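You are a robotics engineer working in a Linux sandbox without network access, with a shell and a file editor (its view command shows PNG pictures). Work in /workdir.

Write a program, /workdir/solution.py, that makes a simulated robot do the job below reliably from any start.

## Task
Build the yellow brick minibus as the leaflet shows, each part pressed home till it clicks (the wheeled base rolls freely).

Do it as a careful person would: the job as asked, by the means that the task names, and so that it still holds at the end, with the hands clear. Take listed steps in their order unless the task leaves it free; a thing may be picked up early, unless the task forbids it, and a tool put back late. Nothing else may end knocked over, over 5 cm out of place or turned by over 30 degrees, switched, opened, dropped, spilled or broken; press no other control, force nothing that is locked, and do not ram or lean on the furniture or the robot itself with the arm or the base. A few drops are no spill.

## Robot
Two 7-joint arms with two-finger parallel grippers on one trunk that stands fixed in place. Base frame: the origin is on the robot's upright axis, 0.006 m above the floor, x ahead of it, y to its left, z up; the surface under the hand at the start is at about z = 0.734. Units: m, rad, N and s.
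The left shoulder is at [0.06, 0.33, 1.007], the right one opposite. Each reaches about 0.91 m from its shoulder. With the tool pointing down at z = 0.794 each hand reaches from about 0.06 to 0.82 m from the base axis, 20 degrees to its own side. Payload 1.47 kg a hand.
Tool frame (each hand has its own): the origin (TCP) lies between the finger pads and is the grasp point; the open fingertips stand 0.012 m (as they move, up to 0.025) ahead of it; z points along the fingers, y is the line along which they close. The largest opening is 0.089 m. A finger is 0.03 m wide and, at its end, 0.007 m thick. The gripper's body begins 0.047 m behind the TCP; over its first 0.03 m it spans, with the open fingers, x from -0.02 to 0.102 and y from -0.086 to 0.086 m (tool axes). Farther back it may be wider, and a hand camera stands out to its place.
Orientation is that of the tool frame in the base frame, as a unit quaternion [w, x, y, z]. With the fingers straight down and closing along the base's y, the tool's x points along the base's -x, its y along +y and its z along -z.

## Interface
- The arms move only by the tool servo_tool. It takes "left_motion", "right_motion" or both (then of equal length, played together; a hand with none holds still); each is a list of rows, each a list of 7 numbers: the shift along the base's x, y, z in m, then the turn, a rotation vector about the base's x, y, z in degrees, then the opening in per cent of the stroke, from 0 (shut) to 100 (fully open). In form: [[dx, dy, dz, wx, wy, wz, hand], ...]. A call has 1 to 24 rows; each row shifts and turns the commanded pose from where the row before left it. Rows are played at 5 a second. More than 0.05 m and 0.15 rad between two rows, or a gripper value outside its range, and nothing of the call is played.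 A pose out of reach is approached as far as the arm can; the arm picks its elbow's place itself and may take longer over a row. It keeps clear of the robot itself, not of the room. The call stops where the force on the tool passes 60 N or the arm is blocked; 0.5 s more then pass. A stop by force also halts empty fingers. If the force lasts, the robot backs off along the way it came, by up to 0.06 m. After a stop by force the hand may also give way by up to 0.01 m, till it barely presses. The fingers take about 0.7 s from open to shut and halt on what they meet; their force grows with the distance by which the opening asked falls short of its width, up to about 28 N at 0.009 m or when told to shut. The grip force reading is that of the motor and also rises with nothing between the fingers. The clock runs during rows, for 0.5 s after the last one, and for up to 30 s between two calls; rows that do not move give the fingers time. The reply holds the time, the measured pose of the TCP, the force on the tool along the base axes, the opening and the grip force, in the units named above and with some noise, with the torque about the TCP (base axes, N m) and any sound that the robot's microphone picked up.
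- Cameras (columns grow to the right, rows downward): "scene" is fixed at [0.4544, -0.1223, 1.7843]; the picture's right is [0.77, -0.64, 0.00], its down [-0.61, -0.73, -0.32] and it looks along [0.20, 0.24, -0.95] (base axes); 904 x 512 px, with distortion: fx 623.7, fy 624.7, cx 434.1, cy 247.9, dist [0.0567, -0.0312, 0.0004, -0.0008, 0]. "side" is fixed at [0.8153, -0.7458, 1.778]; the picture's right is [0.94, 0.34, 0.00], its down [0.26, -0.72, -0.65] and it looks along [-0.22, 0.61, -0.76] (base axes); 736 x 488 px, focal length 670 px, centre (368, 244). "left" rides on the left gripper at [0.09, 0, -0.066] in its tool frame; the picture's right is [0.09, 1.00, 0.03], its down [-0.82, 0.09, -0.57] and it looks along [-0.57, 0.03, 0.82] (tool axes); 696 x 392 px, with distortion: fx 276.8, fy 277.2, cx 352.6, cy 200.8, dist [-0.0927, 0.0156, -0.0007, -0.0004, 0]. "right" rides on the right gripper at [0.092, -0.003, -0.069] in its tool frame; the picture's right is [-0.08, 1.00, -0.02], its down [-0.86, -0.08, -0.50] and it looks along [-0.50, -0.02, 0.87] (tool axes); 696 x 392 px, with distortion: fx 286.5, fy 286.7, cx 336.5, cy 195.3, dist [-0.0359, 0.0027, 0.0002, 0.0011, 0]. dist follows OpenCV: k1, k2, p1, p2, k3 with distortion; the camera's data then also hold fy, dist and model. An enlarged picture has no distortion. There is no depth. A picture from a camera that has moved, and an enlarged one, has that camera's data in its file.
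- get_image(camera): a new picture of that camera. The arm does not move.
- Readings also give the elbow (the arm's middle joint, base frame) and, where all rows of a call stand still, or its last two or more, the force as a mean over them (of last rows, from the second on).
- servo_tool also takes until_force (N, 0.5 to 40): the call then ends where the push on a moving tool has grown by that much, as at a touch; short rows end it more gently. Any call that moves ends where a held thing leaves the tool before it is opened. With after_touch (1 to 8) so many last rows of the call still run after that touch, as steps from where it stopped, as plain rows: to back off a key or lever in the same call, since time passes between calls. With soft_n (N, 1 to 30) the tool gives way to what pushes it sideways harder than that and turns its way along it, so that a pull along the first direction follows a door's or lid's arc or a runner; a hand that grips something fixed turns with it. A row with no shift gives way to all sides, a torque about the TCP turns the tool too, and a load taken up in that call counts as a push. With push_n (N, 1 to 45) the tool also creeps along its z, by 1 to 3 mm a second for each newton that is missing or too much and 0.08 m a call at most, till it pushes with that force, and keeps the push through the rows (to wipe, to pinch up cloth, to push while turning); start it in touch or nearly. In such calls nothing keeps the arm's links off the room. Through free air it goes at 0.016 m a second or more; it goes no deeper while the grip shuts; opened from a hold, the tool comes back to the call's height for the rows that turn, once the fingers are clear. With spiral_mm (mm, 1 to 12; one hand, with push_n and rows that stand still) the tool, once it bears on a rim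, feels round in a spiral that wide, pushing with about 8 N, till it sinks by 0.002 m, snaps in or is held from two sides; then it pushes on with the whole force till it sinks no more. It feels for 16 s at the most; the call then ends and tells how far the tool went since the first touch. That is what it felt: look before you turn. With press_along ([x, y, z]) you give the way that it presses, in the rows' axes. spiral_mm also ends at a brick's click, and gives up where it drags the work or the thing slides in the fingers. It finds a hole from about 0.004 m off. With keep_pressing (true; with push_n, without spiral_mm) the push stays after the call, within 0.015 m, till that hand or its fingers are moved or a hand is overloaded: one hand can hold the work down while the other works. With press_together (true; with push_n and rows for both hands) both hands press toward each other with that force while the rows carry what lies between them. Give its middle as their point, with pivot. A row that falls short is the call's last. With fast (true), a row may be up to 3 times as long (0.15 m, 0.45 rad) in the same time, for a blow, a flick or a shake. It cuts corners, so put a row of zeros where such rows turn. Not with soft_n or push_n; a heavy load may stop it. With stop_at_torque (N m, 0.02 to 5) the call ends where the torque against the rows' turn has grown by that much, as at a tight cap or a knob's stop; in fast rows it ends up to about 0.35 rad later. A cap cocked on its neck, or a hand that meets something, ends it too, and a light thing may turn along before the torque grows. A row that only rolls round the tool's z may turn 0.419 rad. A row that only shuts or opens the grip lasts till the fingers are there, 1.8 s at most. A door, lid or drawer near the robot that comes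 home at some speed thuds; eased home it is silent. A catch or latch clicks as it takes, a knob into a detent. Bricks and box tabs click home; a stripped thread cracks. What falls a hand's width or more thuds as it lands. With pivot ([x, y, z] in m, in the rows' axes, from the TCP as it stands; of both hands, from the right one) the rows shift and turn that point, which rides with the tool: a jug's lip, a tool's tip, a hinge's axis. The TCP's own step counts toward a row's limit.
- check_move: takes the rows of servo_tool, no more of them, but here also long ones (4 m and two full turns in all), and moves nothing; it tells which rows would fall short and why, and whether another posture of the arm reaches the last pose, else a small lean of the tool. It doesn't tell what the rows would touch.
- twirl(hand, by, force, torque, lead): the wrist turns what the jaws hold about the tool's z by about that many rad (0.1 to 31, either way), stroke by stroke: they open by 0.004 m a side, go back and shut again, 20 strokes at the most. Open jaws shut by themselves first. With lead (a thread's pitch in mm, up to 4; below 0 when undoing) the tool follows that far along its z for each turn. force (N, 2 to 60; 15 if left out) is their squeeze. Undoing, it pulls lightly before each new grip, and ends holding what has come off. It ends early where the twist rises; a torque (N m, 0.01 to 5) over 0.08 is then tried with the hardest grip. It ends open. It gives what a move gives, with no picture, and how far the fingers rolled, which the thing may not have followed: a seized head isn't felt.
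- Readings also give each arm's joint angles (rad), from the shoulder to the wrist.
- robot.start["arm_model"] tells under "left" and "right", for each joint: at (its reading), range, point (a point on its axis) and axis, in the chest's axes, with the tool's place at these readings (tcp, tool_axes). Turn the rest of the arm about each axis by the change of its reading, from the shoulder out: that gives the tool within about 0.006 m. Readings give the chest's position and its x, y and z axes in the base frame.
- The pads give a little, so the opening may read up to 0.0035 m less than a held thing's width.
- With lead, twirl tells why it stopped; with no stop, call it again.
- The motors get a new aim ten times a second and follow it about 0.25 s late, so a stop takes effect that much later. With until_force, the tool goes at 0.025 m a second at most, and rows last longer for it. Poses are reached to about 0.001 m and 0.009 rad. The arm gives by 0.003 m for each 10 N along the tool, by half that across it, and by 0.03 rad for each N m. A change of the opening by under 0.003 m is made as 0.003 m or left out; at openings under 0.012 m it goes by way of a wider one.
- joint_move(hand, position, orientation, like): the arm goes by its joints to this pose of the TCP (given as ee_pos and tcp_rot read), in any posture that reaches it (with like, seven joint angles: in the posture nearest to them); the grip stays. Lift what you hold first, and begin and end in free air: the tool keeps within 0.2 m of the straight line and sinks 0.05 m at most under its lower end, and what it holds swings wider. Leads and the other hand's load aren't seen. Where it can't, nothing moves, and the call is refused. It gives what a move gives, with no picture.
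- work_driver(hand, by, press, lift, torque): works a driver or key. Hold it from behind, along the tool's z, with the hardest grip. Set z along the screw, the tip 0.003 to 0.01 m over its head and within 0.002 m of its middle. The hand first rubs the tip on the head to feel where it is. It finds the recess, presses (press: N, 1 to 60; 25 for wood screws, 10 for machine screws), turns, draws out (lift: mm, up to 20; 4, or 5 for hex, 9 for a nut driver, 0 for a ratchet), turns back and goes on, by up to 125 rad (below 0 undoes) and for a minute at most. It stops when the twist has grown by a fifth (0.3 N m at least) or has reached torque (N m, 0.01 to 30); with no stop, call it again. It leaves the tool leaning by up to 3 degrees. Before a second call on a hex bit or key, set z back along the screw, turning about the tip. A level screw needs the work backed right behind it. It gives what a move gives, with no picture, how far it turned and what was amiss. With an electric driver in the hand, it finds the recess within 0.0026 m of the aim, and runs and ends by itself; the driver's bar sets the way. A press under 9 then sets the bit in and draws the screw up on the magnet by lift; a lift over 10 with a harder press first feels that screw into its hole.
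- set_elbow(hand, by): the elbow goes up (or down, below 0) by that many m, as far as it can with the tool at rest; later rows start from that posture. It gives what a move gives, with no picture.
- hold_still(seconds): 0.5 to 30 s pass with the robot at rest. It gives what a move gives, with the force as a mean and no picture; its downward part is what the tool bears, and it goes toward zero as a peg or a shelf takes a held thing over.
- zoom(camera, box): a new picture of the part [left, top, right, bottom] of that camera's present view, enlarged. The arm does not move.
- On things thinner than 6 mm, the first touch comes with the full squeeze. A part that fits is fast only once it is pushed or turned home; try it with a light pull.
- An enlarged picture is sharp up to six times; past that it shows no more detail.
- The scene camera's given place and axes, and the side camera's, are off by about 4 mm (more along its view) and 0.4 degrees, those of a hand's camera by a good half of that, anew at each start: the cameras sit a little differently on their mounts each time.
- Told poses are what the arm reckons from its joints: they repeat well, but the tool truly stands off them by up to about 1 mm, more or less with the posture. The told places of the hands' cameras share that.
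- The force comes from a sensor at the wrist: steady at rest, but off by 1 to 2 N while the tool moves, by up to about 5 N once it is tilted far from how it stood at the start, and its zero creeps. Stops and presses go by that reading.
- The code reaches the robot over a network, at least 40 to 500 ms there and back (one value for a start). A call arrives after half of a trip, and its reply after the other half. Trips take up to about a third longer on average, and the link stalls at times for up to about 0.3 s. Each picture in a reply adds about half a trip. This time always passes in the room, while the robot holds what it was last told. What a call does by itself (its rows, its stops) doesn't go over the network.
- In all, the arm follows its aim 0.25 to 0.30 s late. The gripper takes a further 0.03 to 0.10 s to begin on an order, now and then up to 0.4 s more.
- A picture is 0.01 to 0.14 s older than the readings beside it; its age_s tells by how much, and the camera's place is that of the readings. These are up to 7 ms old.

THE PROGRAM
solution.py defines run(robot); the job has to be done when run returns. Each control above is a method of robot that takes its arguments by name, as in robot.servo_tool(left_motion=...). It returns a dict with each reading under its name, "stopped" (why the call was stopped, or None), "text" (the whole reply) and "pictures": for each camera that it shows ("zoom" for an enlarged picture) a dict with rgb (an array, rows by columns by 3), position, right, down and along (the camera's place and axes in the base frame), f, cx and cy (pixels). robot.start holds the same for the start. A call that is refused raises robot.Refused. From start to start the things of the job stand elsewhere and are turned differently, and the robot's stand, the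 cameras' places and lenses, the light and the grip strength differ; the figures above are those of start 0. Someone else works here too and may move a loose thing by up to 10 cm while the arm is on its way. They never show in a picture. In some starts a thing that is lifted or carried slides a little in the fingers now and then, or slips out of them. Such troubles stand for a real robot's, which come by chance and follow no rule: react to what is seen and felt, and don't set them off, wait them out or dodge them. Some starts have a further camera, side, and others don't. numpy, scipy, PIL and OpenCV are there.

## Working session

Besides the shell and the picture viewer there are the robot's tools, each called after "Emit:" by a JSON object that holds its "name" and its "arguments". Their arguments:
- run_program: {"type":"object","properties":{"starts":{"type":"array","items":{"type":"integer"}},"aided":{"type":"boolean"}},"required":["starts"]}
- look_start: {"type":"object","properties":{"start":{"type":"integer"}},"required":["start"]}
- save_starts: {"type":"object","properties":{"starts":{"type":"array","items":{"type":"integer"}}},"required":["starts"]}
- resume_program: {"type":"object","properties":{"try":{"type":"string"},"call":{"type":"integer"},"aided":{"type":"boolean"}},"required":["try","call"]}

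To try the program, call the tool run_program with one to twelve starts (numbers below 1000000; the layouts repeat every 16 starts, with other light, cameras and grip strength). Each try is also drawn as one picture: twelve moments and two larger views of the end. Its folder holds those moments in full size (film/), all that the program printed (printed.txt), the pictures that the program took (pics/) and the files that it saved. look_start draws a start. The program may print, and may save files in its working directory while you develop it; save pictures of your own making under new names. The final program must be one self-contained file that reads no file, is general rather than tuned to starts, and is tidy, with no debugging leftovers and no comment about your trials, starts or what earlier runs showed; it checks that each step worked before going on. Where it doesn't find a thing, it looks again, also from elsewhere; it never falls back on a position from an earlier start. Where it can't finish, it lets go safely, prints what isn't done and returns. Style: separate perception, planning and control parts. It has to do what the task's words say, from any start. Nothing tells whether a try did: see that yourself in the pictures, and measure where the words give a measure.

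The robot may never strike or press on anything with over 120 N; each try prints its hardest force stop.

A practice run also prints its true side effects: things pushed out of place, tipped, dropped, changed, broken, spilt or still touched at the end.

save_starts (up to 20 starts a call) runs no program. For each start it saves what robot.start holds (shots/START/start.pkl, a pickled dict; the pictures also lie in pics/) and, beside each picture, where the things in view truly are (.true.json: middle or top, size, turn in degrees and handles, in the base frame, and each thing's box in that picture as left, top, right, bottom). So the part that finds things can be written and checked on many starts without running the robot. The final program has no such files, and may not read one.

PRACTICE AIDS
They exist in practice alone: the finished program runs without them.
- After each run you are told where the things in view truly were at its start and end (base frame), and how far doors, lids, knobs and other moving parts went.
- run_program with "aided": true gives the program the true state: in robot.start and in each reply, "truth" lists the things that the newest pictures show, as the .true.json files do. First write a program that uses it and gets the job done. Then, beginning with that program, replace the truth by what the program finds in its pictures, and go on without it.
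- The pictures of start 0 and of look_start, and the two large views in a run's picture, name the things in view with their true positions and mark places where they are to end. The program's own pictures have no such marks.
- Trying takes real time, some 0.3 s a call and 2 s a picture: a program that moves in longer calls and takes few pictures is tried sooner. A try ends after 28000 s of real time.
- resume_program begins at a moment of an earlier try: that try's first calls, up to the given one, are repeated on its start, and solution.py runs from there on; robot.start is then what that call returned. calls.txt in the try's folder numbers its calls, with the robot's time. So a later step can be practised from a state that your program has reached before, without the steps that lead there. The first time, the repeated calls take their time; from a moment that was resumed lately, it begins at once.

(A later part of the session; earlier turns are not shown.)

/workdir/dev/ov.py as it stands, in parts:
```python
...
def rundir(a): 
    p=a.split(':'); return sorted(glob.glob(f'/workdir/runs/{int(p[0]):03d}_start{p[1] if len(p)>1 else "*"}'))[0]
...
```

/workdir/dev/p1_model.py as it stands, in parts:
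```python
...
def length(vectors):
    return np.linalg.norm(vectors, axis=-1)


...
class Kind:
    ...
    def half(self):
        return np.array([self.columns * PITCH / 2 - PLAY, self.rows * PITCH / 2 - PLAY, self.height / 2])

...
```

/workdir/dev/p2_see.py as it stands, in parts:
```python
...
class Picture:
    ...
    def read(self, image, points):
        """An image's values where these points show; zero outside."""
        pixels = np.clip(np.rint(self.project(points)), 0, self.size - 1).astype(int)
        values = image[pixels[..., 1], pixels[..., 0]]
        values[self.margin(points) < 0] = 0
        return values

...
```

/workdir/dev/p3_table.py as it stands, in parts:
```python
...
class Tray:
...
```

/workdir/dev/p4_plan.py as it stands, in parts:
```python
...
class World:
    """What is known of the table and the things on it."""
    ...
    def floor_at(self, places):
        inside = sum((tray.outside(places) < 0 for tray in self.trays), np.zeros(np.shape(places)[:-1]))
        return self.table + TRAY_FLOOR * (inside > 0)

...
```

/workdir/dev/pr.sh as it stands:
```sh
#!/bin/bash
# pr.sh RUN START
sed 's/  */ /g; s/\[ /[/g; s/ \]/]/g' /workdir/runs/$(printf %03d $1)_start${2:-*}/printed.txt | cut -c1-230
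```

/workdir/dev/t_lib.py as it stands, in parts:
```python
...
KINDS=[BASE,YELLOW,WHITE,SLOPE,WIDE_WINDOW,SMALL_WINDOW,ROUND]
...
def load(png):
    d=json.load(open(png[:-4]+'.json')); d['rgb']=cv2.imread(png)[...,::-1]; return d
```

```bash
cd /workdir; cat > dev/sm.sh <<'E'
#!/bin/bash
# sm.sh RUN START : short summary
/workdir/dev/pr.sh $1 $2 | grep -E "STEP|SETBACK|SEATED|REFUSED|Error|real|! \[" | grep -v "'heard: click'\] None" | cut -c1-${3:-110}
E
chmod +x dev/sm.sh; for s in 20 21 22 24; do echo == $s; dev/sm.sh 20 $s | grep -v STEP | sed 's/ bus \[.*//'; done
```

```text
== 20
 76 141 SEATED q 0.78 0.65 [-0.1 0.02 3.42][-0.1 0.2 0.1]
 88 157 SEATED q 0.71 0.66 [0.01 -0.09 -0.02][-0.1 -0. -0.]
109 188 SEATED q 0.76 0.72 [0.02 0.07 3.43][0. 0.1 0.1]
121 204 SEATED q 0.71 0.70 [-0.01 0.06 0.15][0. -0. -0.]
147 242 SEATED q 0.66 0.73 [-0.19 0.09 -0.07][0.2 0.1 -0.]
171 277 SEATED q 0.75 0.75 [-0.13 0.04 0.25][0.2 -0.2 0.2]
198 317 SEATED q 0.70 0.70 [0.36 0.13 -0.38][0. -0.6 0.]
224 357 SEATED q 0.71 0.70 [0.95 0.19 0.59][-0.3 -0.5 -0.]
256 403 ! ['heard: pop, pop'] None
258 403 SETBACK the small window does not show in the hand
277 432 SETBACK the small window is not where it was
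286 439 SETBACK no small window is to be seen
296 454 SETBACK the small window is not where it was
real 689 cpu 64
== 21
 84 134 SEATED q 0.71 0.63 [-0.15 -0. 2.99][-0.2 0.5 0.1]
 99 149 SEATED q 0.70 0.63 [-0.12 -0.02 0.31][0.1 -0. 0.1]
125 182 SEATED q 0.74 0.71 [0.03 0.04 2.84][0.1 -0.1 0.1]
137 195 SEATED q 0.76 0.74 [0.02 0.07 0.2][0.5 -0. 0.]
161 224 SEATED q 0.66 0.70 [-0.16 0.08 2.28][-0.4 0.2 -0.1]
172 239 SEATED q 0.71 0.74 [-0.02 0.17 0.38][-0.2 0.5 0.]
199 274 SEATED q 0.68 0.71 [0.31 0.01 2.76][-0.4 1.1 -0.2]
212 290 SEATED q 0.75 0.74 [-0.2 0.11 0.][-0.2 -0. 0.]
239 327 SEATED q 0.73 0.72 [0.13 0.05 -0.42][0.1 -0.1 0.]
267 365 SETBACK the small window does not show in the hand
339 449 SEATED q 0.15 0.71 [0.96 0.94 0.96][0.6 -1.3 0.6]
339 449 SETBACK the small window is not on its studs
350 453 SETBACK no small window is to be seen
359 453 SETBACK no small window is to be seen
real 751 cpu 58
== 22
 80 148 SEATED q 0.75 0.72 [-0.22 -0.16 3.13][-0.3 -0. -0.]
 89 162 ! ['heard: click'] stopped in row 1 (left hand): the force on the tool passed its limit at 60 N (the r
 93 166 SEATED q 0.77 0.70 [-0.03 -0.06 0.11][-0.1 -0.1 -0.]
118 204 SEATED q 0.72 0.70 [0.06 -0.01 -0.02][-0.1 -0.2 -0.1]
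144 243 SEATED q 0.73 0.78 [0.07 -0.05 0.11][-0.1 -0.2 0.]
175 291 SEATED q 0.69 0.77 [0.09 0.01 0.53][0.1 1. -0.1]
202 333 SEATED q 0.72 0.74 [0.13 -0.04 -0.28][-0. 0.1 -0.]
237 384 SEATED q 0.71 0.75 [0.72 0.2 0.91][-2.3 -0.3 -0.1]
242 394 ! ['heard: pop'] None
245 397 SEATED q 0.77 0.77 [0.14 0.07 0.01][0.4 -0.5 0.]
301 469 SETBACK the bus is not where it was
320 499 SETBACK the small window is not where it was
333 519 SETBACK the small window is not where it was
351 551 SETBACK the small window is not where it was
real 820 cpu 77
== 24
 78 139 SEATED q 0.68 0.64 [0.02 -0.08 -0.11][0.1 -0.1 0.]
 99 172 SEATED q 0.75 0.71 [0.01 0.11 3.06][-0.5 -0.4 -0.]
109 185 SEATED q 0.66 0.66 [0. -0. 0.05][-0. -0. 0.]
132 224 SEATED q 0.77 0.67 [-0.17 0.08 2.96][0.1 0.5 0.1]
142 239 SEATED q 0.70 0.73 [-0.04 0.24 0.34][0.1 0.1 0.]
163 271 SEATED q 0.84 0.72 [-0. 0.01 3.1][0.2 0.2 -0.]
175 289 SEATED q 0.75 0.74 [-0.08 -0. -0.19][0.1 0.4 -0.]
201 329 SEATED q 0.73 0.73 [0.31 0.2 -0.38][0.3 -0.2 0.2]
224 366 ! ['heard: pop'] None
286 436 SETBACK the small window does not find its studs
314 477 SETBACK the bus is not where it was
340 518 SETBACK the bus is not where it was
366 557 SETBACK the bus is not where it was
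real 926 cpu 61
```

```bash
cd /workdir && dev/pr.sh 20 20 | awk '$1>=200 && $1<=258' | cut -c1-175; echo; dev/pr.sh 20 22 | awk '$1>=80 && $1<=91' | cut -c1-175
```

```text
201 322 STEP 5 right side window
201 322 pick left cost 1.2 direct True w 16 open 34 at [703. 336.3 765.5] h83.2 t0.0 grasp [0. 0. 12.8] h0.0 t0.0
204 326 detect ['small win 0.78']
204 326 pick left cost 1.2 direct True w 16 open 34 at [703.5 337. 766.2] h82.8 t0.0 grasp [0. 0. 12.8] h0.0 t0.0
208 334 took w 15.5 err [0. 0.42 0.35][0.25 0.07 -0.32] F [-0.2 0.4 0.6]
212 343 sight q 0.69 0.71 off [1. -0.19 57.68][-0. -0.5 -0.1] dheld [-0.29 0.56 0.06][0.2 0.4 0.1] bus [496. 2.3 769.9] h-90.1 t0.4 F [0.1 0.3 0.1]
215 347 sight q 0.68 0.69 off [1.14 -0.1 7.68][0.5 0.1 0.1] dheld [0.56 -0.1 -0.53][-0.2 -0.1 -0.3] bus [495.9 2.2 769.8] h-90.0 t0.2 F [-0.4 0.2 0.3]
217 350 sight q 0.68 0.70 off [0.02 0.16 2.36][0.3 0.1 0.1] dheld [-0.01 0.27 -0.17][0. -0. 0.1] bus [495.7 1.7 770.1] h-89.9 t0.5 F [-0.3 0.2 -0.1]
217 350 PRESS 30
218 351 press [-0.2 0.1 -4. -0. -0.1 -0.] [0. -1.3 0.3 -0.1 -0.1 -0.1] [-2.2 0.2 5.2] [-0.02 0. -0.01]
219 352 ! ['heard: click'] None
219 352 press [-1.3 1.4 -4. 0.1 0. 0.1] [-0.1 0.4 -2.5 -0.3 -0. -0.2] [-1.1 -0.1 7.3] [-0.03 0.02 -0.02]
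220 353 press [1.4 -1.1 5.5 -0.4 0.1 -0.3] [-0.1 0.2 -2.5 -0.3 -0. -0.2] [-0.4 0. 0.2] [-0.02 -0.04 -0.02]
224 357 SEATED q 0.71 0.70 [0.95 0.19 0.59][-0.3 -0.5 -0.] bus [495.8 1.9 770.2] h-90.0 t0.2
224 357 STEP 6 left side window
224 357 pick right cost 1.5 direct True w 16 open 34 at [641.7 -208.7 765.9] h132.2 t0.0 grasp [0. 0. 27.8] h180.0 t0.0
228 364 detect ['small win 0.78', 'orange ro 0.73']
228 364 pick right cost 1.5 direct True w 16 open 34 at [642.6 -210.9 766.2] h132.4 t0.0 grasp [0. 0. 27.8] h180.0 t0.0
232 372 took w 15.5 err [0.09 0.57 -0.25][0.26 0.01 -0.18] F [0.3 0.1 -0.6]
235 379 sight q 0.64 0.77 off [0.79 1.42 57.47][-0.3 0.2 -0.5] dheld [0.28 0.57 0.13][0.4 0.2 -0.1] bus [495.9 2.4 769.6] h-89.8 t0.2 F [0.4 -0.1 -0.4]
239 383 sight q 0.48 0.77 off [10.65 -2.05 1.64][-1.9 -4.9 0.3] dheld [-9.12 -1.12 5.22][2. -4.9 -0.1] bus [495.9 2. 770.] h-89.7 t0.3 F [0.5 -0.1 -0.9]
239 383 sight q 0.48 0.77 off [10.65 -2.05 1.64][-1.9 -4.9 0.3] dheld [-9.12 -1.12 5.22][2. -4.9 -0.1] bus [495.9 2. 770.] h-89.7 t0.3 F [0.5 -0.1 -0.9]
241 386 sight q 0.53 0.78 off [-6.33 3.37 3.78][3.9 2.9 0.1] dheld [4.81 1.89 -2.8][-3.8 2.8 -0.3] bus [496. 2.2 769.7] h-89.6 t0.1 F [0.4 0.4 -0.7]
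244 389 sight q 0.46 0.78 off [-10.73 5.45 3.94][2.5 4.5 0.3] dheld [3.15 -0.69 -1.38][1.2 1.5 -0.] bus [495.8 1.2 769.9] h-89.7 t0.3 F [-1. 0.2 3.6]
244 389 sight q 0.46 0.78 off [-10.73 5.45 3.94][2.5 4.5 0.3] dheld [3.15 -0.69 -1.38][1.2 1.5 -0.] bus [495.8 1.2 769.9] h-89.7 t0.3 F [-1. 0.2 3.6]
248 392 sight q 0.40 0.77 off [-11.19 -0.24 19.4][1.3 31.6 -0.6] dheld [-0.83 -0.35 -9.57][-1. 31.7 -0.] bus [496.1 -1.2 770.] h-89.6 t0.3 F [0.1 0.3 -1.1]
248 392 sight q 0.40 0.77 off [-11.19 -0.24 19.4][1.3 31.6 -0.6] dheld [-0.83 -0.35 -9.57][-1. 31.7 -0.] bus [496.1 -1.2 770.] h-89.6 t0.3 F [0.1 0.3 -1.1]
251 395 sight q 0.43 0.76 off [0.75 2.2 1.27][-1.8 22.7 -0.6] dheld [-8.68 2.52 13.65][2.4 3. -0.8] bus [496.1 -2.7 769.9] h-89.8 t0.2 F [0.6 0.1 0.4]
251 395 sight q 0.43 0.76 off [0.75 2.2 1.27][-1.8 22.7 -0.6] dheld [-8.68 2.52 13.65][2.4 3. -0.8] bus [496.1 -2.7 769.9] h-89.8 t0.2 F [0.6 0.1 0.4]
254 399 sight q 0.36 0.77 off [-2.53 2.97 2.82][-0.1 25.8 -0.4] dheld [1.91 0.55 -1.85][-0.5 2.8 0.5] bus [496.9 0.1 771.1] h-89.7 t1.5 F [-3.9 0. 6.4]
254 399 sight q 0.36 0.77 off [-2.53 2.97 2.82][-0.1 25.8 -0.4] dheld [1.91 0.55 -1.85][-0.5 2.8 0.5] bus [496.9 0.1 771.1] h-89.7 t1.5 F [-3.9 0. 6.4]
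256 403 ! ['heard: pop, pop'] None
258 403 SETBACK the small window does not show in the hand

 80 148 SEATED q 0.75 0.72 [-0.22 -0.16 3.13][-0.3 -0. -0.] bus [448. -25.1 771.7] h89.8 t0.1
 83 156 PRESS 50
 84 157 press [-0.1 -0.1 -4. 0. -0.1 0.] [0.1 -1.4 -0.1 -0.2 -0.2 -0.1] [-1.4 -0.5 6.] [0.06 -0.02 0.04]
 85 158 press [-0.9 1.1 -4. 0.3 0.2 0.1] [0.1 -1. 0. -0.3 -0.2 0.2] [-1.9 0.1 11.3] [0. -0.01 -0.02]
 86 158 press [-1.2 1.1 -4. 0.3 0.2 -0.2] [-0.1 -1.4 -0.1 -0.2 -0.2 -0.2] [-2.2 -0.2 16.9] [0.02 0.08 -0.03]
 87 159 press [-1.2 1.3 -4. 0.3 0.3 0.2] [-0.2 -0.6 0. -0.5 -0.3 -0.1] [-1.6 0. 22.5] [0.02 0.09 -0.05]
 88 160 press [-0.8 0.6 -4. 0.5 0.4 0.1] [0. -2.1 -0.1 0.1 -0.2 0.1] [-3.1 -0.2 27.3] [0.04 0.08 0.07]
 89 162 ! ['heard: click'] stopped in row 1 (left hand): the force on the tool passed its limit at 60 N (the readings are from after the stop); the commanded pose is now the m
 89 162 press [-1.9 2. -4. -0.1 0.2 -0.1] [-0.8 0.5 -2.6 0.2 -0.6 0.2] [-0.7 -0.3 0.6] [0.02 -0.04 0.01]
 90 163 press [0. 0. 0. 0. 0. 0.] [-0.4 0.6 -2.5 0.1 -0.7 0.2] [-0.5 -0.1 0.3] [0. -0.05 0.01]
```

```bash
cd /workdir && dev/pr.sh 20 24 | awk '$1>=203 && $1<=236' | cut -c1-175; cd dev; python3 ov.py 20:20 214 224 246 258
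```

```text
204 334 STEP 5 right side window
204 334 pick left cost 0.6 direct True w 16 open 34 at [594.7 295. 757.9] h60.2 t0.0 grasp [0. 0. 12.8] h0.0 t0.0
207 338 detect ['small win 0.77', 'orange ro 0.63']
207 338 pick left cost 0.6 direct True w 16 open 34 at [594.4 295.6 758.3] h59.2 t0.0 grasp [0. 0. 12.8] h0.0 t0.0
211 346 took w 15.6 err [-0.14 -0.07 -0.14][0.1 0.06 -0.] F [-0.4 0.6 0.5]
215 354 sight q 0.68 0.70 off [0.74 1.12 59.1][-0.1 -0.6 -0.3] dheld [1.57 -0.25 -0.78][0.3 0.7 0.3] bus [471.9 9.4 763.] h-89.3 t0.5 F [0. 0.8 0.4]
218 358 sight q 0.72 0.69 off [-0.17 0.04 6.98][0.2 0.2 -0.1] dheld [0.22 0.12 -0.56][-0.3 -0.3 -0.1] bus [471.8 9.8 762.8] h-89.2 t0.2 F [-0.2 0.8 0.3]
220 360 sight q 0.70 0.72 off [1.77 0.21 1.63][0.3 -0.5 -0.] dheld [0.77 -0.02 -0.89][0. 0.7 -0.1] bus [471.8 10. 763.] h-89.2 t0.3 F [-0.1 0.6 2.7]
221 364 ! ['heard: click'] None
222 364 sight q 0.71 0.70 off [1.04 0.18 0.32][0.1 -0.6 0.5] dheld [-0.23 0.2 0.57][-0.1 -0.2 -0.1] bus [473.1 8.1 763.] h-89.9 t0.3 F [-3.9 1.1 7.5]
224 366 ! ['heard: pop'] None
225 366 sight q 0.72 0.72 off [1.45 0.21 0.85][3.3 -1.1 0.1] dheld [0.14 -0.04 -0.23][0. 0.2 0.] bus [470.4 10.3 766.8] h-90.4 t4.1 F [0. 0.8 -0.5]
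227 368 sight q 0.70 0.71 off [1.24 0.15 1.11][0.5 1.2 0.2] dheld [-0.28 0.07 0.11][0.1 -0.3 0.1] bus [470.4 11.2 765.8] h-90.5 t4.0 F [-0.4 0.7 -0.3]
229 371 sight q 0.73 0.69 off [1.5 0.23 1.54][-3. 1.1 0.1] dheld [0.28 -0.03 -0.22][0.3 0.2 0.2] bus [475.6 11. 763.1] h-90.7 t0.4 F [-0.3 0.9 -0.5]
232 374 sight q 0.71 0.72 off [1.76 0.37 1.85][3.5 0.1 -0.] dheld [0.39 -0.41 0.2][-0.1 0. 0.] bus [473.5 12.6 766.1] h-90.6 t4.5 F [-0.3 1.2 -0.4]
234 375 sight q 0.71 0.71 off [1.88 0.21 1.97][-1.1 0. 0.4] dheld [-0.16 0.1 -0.12][-0. 0. -0.3] bus [474.2 14.7 765.2] h-90.7 t3.3 F [-0.2 0.8 -0.4]
236 379 sight q 0.70 0.71 off [1.66 0.16 1.8][-4.2 0.2 0.4] dheld [-0.33 0.08 0.16][-0. 0.1 0.] bus [479.2 14.9 762.8] h-90.7 t0.2 F [-0.7 0.7 0.4]Traceback (most recent call last):
  File "/workdir/dev/ov.py", line 16, in <module>
    d=rundir(sys.argv[1]); start,log,fits,files=getlog(d); out=[]; K={k.name:k for k in KINDS}
                                                ~~~~~~^^^
  File "/workdir/dev/ov.py", line 6, in getlog
    start,log,fits=pickle.load(open(d+'/log.pkl','rb'))
    ^^^^^^^^^^^^^^
ValueError: too many values to unpack (expected 3)
```

```bash
cd /workdir/dev; sed -i "s/start,log,fits=pickle.load(open(d+'\/log.pkl','rb'))/start,log,fits=pickle.load(open(d+'\/log.pkl','rb'))[:3]/" ov.py; python3 ov.py 20:20 217 224 235 238
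```

```text
(no output)
```

View /workdir/pics/m.png

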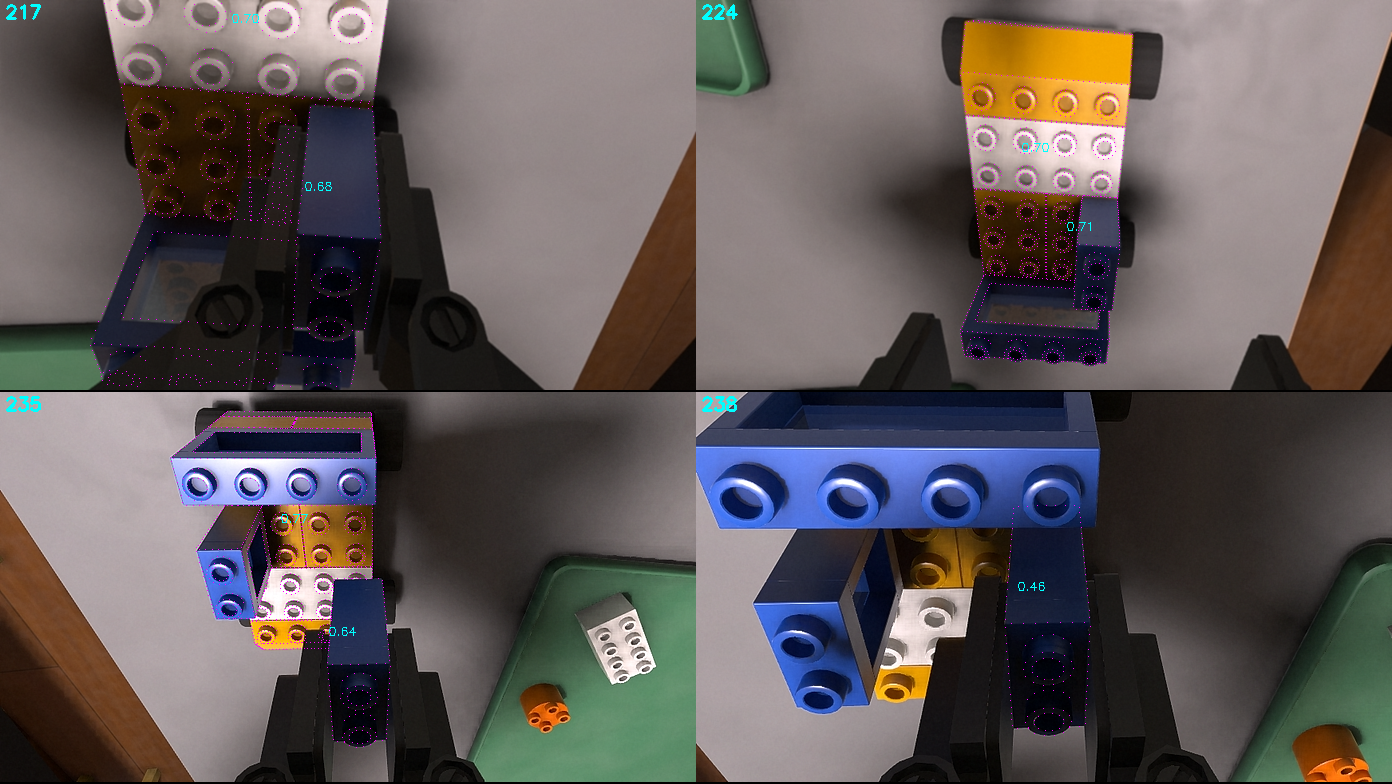

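```bash
cd /workdir
python3 - <<'E'
import re
for s in (20,21,22,24):
    L=open(f'/workdir/runs/020_start{s}/printed.txt').read().split('\n'); st=None; out={}
    for l in L:
        if 'STEP' in l: st=int(l.split()[3])
        if st is not None and st<5:
            if 'sight' in l: out.setdefault(st,[]).append(re.sub(r'\s+',' ',re.search(r'off (\[.*?\])',l)[1]))
            if 'PRESS' in l: out[st].append('P'+l.split()[-1])
            if ' press' in l: last=re.findall(r'\[(.*?)\]',l)[2].split()[2]; out[st].append(last) if prevclick else 0
            prevclick='click' in l
    for k,v in out.items(): print(s,k,*v[1:])
E
dev/pr.sh 20 22 | awk '$1>=212 && $1<=245' | cut -c1-175
```

```text
20 0 [-0.13 -0.11 7.13] [-0.05 -0.05 3.64] [-0.05 -0.04 3.49] P8 P50 24.2
20 1 [ 0.6 -0.2 7.93] [ 0.01 -0.02 3.29] P8 P50 21.3
20 2 [-0.15 -0. 6.7 ] [-0.1 -0.01 3.5 ] P30 24.4
20 3 [-0.18 -0.21 7.79] [ 0.26 -0.23 3.46] P30 21.
20 4 [-0. 0.95 7.26] [ 0.1 -0.01 2.96] P30 13.6
21 0 [-0.68 0.58 7.81] [-0.32 -0.1 3.79] [-0.23 -0.08 3.57] P30 P50 39.6
21 1 [-0.04 1.22 7.64] [0.02 0.12 3.52] P30 P50 30.4
21 2 [-0.35 -0.21 6.67] [-0.19 0.05 3.41] P30 P50 25.9
21 3 [ 0.29 -0.14 7.91] [ 0.5 -0.01 3.87] [0.52 0.02 3.6 ] P30 P50 34.8
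21 4 [0.35 0.33 7.37] [ 0.12 -0.11 3.39] P30 13.9
22 0 [ 0.86 -0.35 7.05] [-0.25 -0.07 3.56] P30 P50 0.6
22 1 [-0.44 0.25 8.01] [ 0.02 -0.06 3.47] P30 25.7
22 2 [ 0.22 -0.55 7.72] [ 0.04 -0.05 3.46] P30 26.3
22 3 [ 0.27 -0.55 7.82] [ 0.55 -0.01 3.77] [0.6 0.02 3.63] P30 27.4
22 4 [ 0.09 -0.15 7.43] [ 0.15 -0.06 3.04] P30 14.
24 0 [ 0.19 -0.27 6.78] [-0.04 -0.16 3.08] P30 13.7
24 1 [ 0.21 -0.19 6.07] [-0.04 0.08 3.21] P8 P50 12.2
24 2 [0.06 0.21 7.37] [-0.15 0.01 3.09] P8 P50 13.9
24 3 [ 0.33 -0.79 7.02] [0.06 0.03 3.14] P8 P50 26.
24 4 [-0.6 1.18 7.74] [0.17 0.06 2.07] P30 8.8
212 354 took w 15.7 err [-1.15 -0.09 0.08][0.1 0.05 -0.25] F [0.5 1. 0.4]
215 359 sight q 0.70 0.75 off [0.04 -0.03 57.74][0.3 0.1 -0.1] dheld [0.24 -0.29 0.18][0.3 0.2 -0.1] bus [449.7 -25.9 772.4] h89.8 t0.1 F [0.9 0.9 0.]
218 363 sight q 0.71 0.69 off [0.08 -0.8 8.47][0. -0.1 0.] dheld [0.38 0.13 -0.28][-0.1 -0.1 -0.1] bus [449.8 -26.1 772.3] h89.8 t0.3 F [0.3 0.9 0.]
220 366 sight q 0.72 0.70 off [0.44 -0.51 4.29][0.1 -0.2 -0.1] dheld [0.09 -0.05 -0.23][0. 0. 0.1] bus [449.8 -26. 772.4] h89.8 t0.3 F [0.4 0.9 0.5]
222 369 sight q 0.71 0.71 off [1.67 0.24 3.57][-0.1 -0.5 0.3] dheld [1.06 -0.2 -0.55][-0. 0.5 -0.1] bus [449.4 -26.2 772.4] h89.6 t0.3 F [3.5 0.8 2.8]
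225 372 sight q 0.70 0.70 off [1.86 0.17 3.92][2.8 -0.3 -0.1] dheld [0.12 0.41 -0.26][-0.1 0.1 -0.1] bus [450.5 -28. 774.2] h90.2 t2.7 F [0.2 1. -1.2]
227 373 sight q 0.75 0.71 off [0.33 0.07 3.37][-2.8 0.6 0.1] dheld [-1.03 -0.4 1.14][-0.1 -0.7 0.1] bus [450.7 -30.7 772.3] h90.0 t0.3 F [3. 0.7 1.5]
227 373 PRESS 30
228 375 press [1.8 0.4 -4. -0.1 0.1 -0.] [0.2 2.4 -1.9 -0. 0.2 0.2] [-1.6 0.7 7.9] [-0.11 0.13 -0.04]
229 376 press [-1.2 -2. -4. -0.1 -0.1 -0.2] [0.2 1.6 -2.9 -0.2 -0. -0.] [-0.1 0.7 11.5] [0.1 0.23 0.05]
230 376 press [-0.3 -1.2 -4. 0.2 0.2 0.] [0.3 2. -3. 0.2 0.1 0.] [-3.5 0.8 18.9] [0.08 0.32 0.06]
231 377 press [-2.4 -1.5 -4. -0.2 0.1 0.] [0. 1.7 -3.1 0.7 -0.3 -0.1] [-2.2 0.8 24.2] [0.17 0.25 0.07]
232 378 press [-1.3 -1.2 -2.6 -0.6 0.5 0.2] [-0.1 0.9 -3. 0.4 0.1 0.] [-1. 0.9 28.6] [0.31 0.32 -0.06]
233 380 press [3.2 6.4 15.6 1.2 -0.7 -0.1] [-0.5 1.3 -3. 0.3 0.2 -0.3] [3.2 0.8 1.8] [-0.08 -0.01 -0.1]
237 384 SEATED q 0.71 0.75 [0.72 0.2 0.91][-2.3 -0.3 -0.1] bus [450.8 -29.2 772.3] h89.7 t0.3
240 392 PRESS 50
241 393 ! ['heard: click'] None
241 393 press [0.2 0.5 -4. -0.1 0.1 -0.] [1.6 1.3 -0.5 0.1 -0.1 0.] [0.4 0.5 6.] [-0.11 0.14 -0.03]
242 394 ! ['heard: pop'] None
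242 394 press [1.4 0.8 3.5 0.2 -0.2 0.] [1.7 1.2 -0.4 0. 0. 0.] [0.8 0.6 0.6] [-0.11 0.14 -0.01]
245 397 SEATED q 0.77 0.77 [0.14 0.07 0.01][0.4 -0.5 0.] bus [450.9 -27.2 772.] h89.7 t0.3
245 397 STEP 6 left side window
245 397 pick left cost 1.4 direct True w 16 open 34 at [495.7 239.8 768.9] h33.6 t0.0 grasp [0. 0. 27.8] h0.0 t0.0
```

```bash
cd /workdir/dev
cat > t5.py <<'E'
import sys; sys.argv=['x']
from ov import *
K={k.name:k for k in KINDS}
for s in (20,21,22,24):
    d=rundir(f'20:{s}'); start,log,fits,states=pickle.load(open(d+'/log.pkl','rb')); n0=min(states); st=states[n0]
    w=World(table=st['table'],trays=[Tray(*t) for t in st['trays']]); out=''
    for n,P,items in fits:
        cam=log[n-1][1]['camera']
        if n>n0 and cam!='scene' and n<260:
            r=[f"{k[:2]}{(T[2,3]-K[k].half[2]-w.floor_at(T[:2,3]))*1000:+.1f}" for k,T,q in items if isinstance(k,str) and q>.6 and length(T[:2,3]-st['bus'][:2,3])>.12]
            if r: out+=f' | {cam[0]} '+' '.join(r)
    print(s,out)
    print([ (i+1,l[0],x) for i,l in enumerate(log) if isinstance(l[2],dict) for x in l[2]['text'].split('\n') if 'heard' in x and (l[0]!='servo_tool' or x!='heard: click')])
print(log[-1][2]['text'][:600]); print([l[2]['text'] for l in log if l[0]=='servo_tool'][-1]); print([l[2].keys() for l in log if 'heard' in l[2]['text']][0])
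E
python3 t5.py
```

```text
20  | r ye-0.1 ye+0.3 sm-0.5 or-0.6 | r ye-0.1 wh+0.1 or-0.8 | l wi+0.1 wh+0.8 ye+0.9 ye+0.4 | l ye+0.2 ye+0.3 wi+0.5 sm+1.1 | l wi-0.1 ye+0.1 ye+0.3 sm-0.5 sm+0.9 | l sm+0.2 | r sm+0.1 or-0.3
[(256, 'servo_tool', 'heard: pop, pop')]
21  | r ye-0.4 ye+0.1 sm-0.3 or-1.0 | l ye+0.4 wi+0.5 sm+0.8 sm+0.9 | l wi+0.2 ye+0.4 wh+0.3 wi-0.6 sm-0.2 | l ye+0.5 | l wi+0.1 sm-0.0 wi+0.6 | r ye+0.3 sm-0.1 or-0.3
[]
22  | l ye-0.2 sm-0.9 ye-0.6 wh-0.0 | l wh-0.4 ye-0.6 ye-0.0 sm-0.9 | l wh-0.4 ye+0.0 or-0.4 | l wh-0.4 or+0.6 sm+0.2 | r ye+0.1 ye+0.2 sm-0.1 | r wi+0.3 wh+0.4 ye-0.0 wi-0.5 ye+0.2 | r ye+1.0 sm+0.3 | l sm-1.9
[(242, 'servo_tool', 'heard: pop')]
24  | r ye-0.4 sm-0.4 or-0.0 | r ye+0.2 | l wi+1.1 ye+1.5 ye+1.9 ye+2.4 wh+2.1 sm-0.2 wi+1.4 | l ye+1.1 wi-0.8 | l wi+0.6 sm+0.6 | l sm+0.5 or+1.4
[(224, 'servo_tool', 'heard: pop')]
2.90 times; it has an f, cx and cy of its own
time_s: 570.4
left_ee_pos: [0.3214, 0.4561, 1.0201]
left_tcp_rot: [-0.001, 0.975, 0.222, -0.001]
left_force: [-0.5, 0.9, 0.6]
left_wrist_torque: [-0.11, -0.04, 0.01]
left_grip_width: 0.0361
left_gripper_force: 0.1
left_joint angles: [-0.442, -0.654, -0.005, 2.461, -0.005, 1.337, 0.003]
left_elbow: [-0.064, 0.2718, 1.271]
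right_ee_pos: [0.4886, -0.232, 0.9544]
right_tcp_rot: [-0.002, 0.994, 0.113, 0.002]
right_force: [0.0, 0.1, -0.1]
right_wrist_torque: [-0.04, -0.02, 0.0]
right_grip_width: 0.0361
right_gripper_force: 0.1
right_joint angles: [-0.119, -0.093, 0.333, 2.178, 0.038, 1.045, -0.033]
right_elbow: [0.0839, -0.316, 1.303]
right joints allow a turn about the tool's z of: [3.142, -2.967]
chest position: [0.0, -0.0001, 1.0069]
chest axes: [[1.0, 0.0, 0.0], [0.0, 1.0, 0.0], [0.0, 0.0, 1.0]]
dict_keys(['stopped', 'text', 'time_s', 'left_ee_pos', 'left_tcp_rot', 'left_force', 'left_wrist_torque', 'left_grip_width', 'left_gripper_force', 'left_joint angles', 'left_elbow', 'right_ee_pos', 'right_tcp_rot', 'right_force', 'right_wrist_torque', 'right_grip_width', 'right_gripper_force', 'right_joint angles', 'right_elbow', "right joints allow a turn about the tool's z of", 'chest position', 'chest axes', 'heard', 'pictures'])
```

```bash
cd /workdir && dev/pr.sh 20 22 | awk '$1>=295 && $1<=321' | cut -c1-175; dev/pr.sh 20 21 | awk '$1>=255 && $1<=268' | cut -c1-175;  cd dev; python3 ov.py 20:22 301 319; cp ../pics/m.png ../pics/a.png;  python3 ov.py 20:21 267 339; python3 -c "
import cv2,numpy as np; cv2.imwrite('/workdir/pics/m.png',np.vstack([cv2.imread('/workdir/pics/a.png'),cv2.imread('/workdir/pics/m.png')]))
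import pickle; L=pickle.load(open('/workdir/runs/020_start20/log.pkl','rb'))[1]; print([l[2]['heard'] for l in L if 'heard' in l[2]], [l[2].keys() for l in L if l[0]=='zoom'][0])"
```

```text
297 465 sight q 0.47 0.72 off [3.15 -0.3 -0.5][2.2 34.4 1.] dheld [-10.6 -0.51 5.11][0.4 35.4 -0.4] bus [444.9 -22.6 772.] h88.5 t0.1 F [-0.4 -0.8 3.7]
297 465 sight q 0.47 0.72 off [3.15 -0.3 -0.5][2.2 34.4 1.] dheld [-10.6 -0.51 5.11][0.4 35.4 -0.4] bus [444.9 -22.6 772.] h88.5 t0.1 F [-0.4 -0.8 3.7]
301 469 SETBACK the bus is not where it was
316 485 detect ['wide wind 0.75', 'yellow br 0.72', 'yellow br 0.71', 'white bri 0.69', 'wide wind 0.65', 'orange ro 0.74', 'small win 0.66']
316 485 STEP 6 left side window
316 485 pick right cost 5.0 direct True w 16 open 34 at [475.3 -103. 765.8] h87.6 t0.0 grasp [-11.5 0. 15.7] h0.0 t14.0
319 499 detect ['white bri 0.67', 'small win 0.39']
320 499 detect ['white bri 0.60']
320 499 SETBACK the small window is not where it was
257 355 sight q 0.44 0.72 off [0.5 0.33 7.21][0.9 -0.1 0.8] dheld [-0.87 0.28 0.36][-0.8 -0.3 -0.6] bus [415.8 90.9 776.7] h-90.2 t0.1 F [-0.2 -0.2 0.3]
257 355 sight q 0.44 0.72 off [0.5 0.33 7.21][0.9 -0.1 0.8] dheld [-0.87 0.28 0.36][-0.8 -0.3 -0.6] bus [415.8 90.9 776.7] h-90.2 t0.1 F [-0.2 -0.2 0.3]
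260 358 sight q 0.45 0.73 off [-1.03 -0.48 3.02][0.1 33.1 0.4] dheld [-9.29 -0.54 3.47][0.1 33.2 -0.3] bus [415.6 91.5 776.8] h-90.2 t0.1 F [0. 0. 0.7]
260 358 sight q 0.45 0.73 off [-1.03 -0.48 3.02][0.1 33.1 0.4] dheld [-9.29 -0.54 3.47][0.1 33.2 -0.3] bus [415.6 91.5 776.8] h-90.2 t0.1 F [0. 0. 0.7]
263 361 sight q 0.45 0.74 off [0.32 3.57 2.23][0.5 34.8 -0.5] dheld [-1.86 0.93 1.12][-0.3 1.6 0.5] bus [415.7 93.1 776.8] h-90.2 t0.2 F [-2.5 -0.2 6.7]
263 361 sight q 0.45 0.74 off [0.32 3.57 2.23][0.5 34.8 -0.5] dheld [-1.86 0.93 1.12][-0.3 1.6 0.5] bus [415.7 93.1 776.8] h-90.2 t0.2 F [-2.5 -0.2 6.7]
267 365 SETBACK the small window does not show in the hand
['click', 'click', 'click', 'click', 'click', 'click', 'pop, pop', 'click'] dict_keys(['stopped', 'text', '1.01 times; it has an f, cx and cy of its own', 'pictures'])
```

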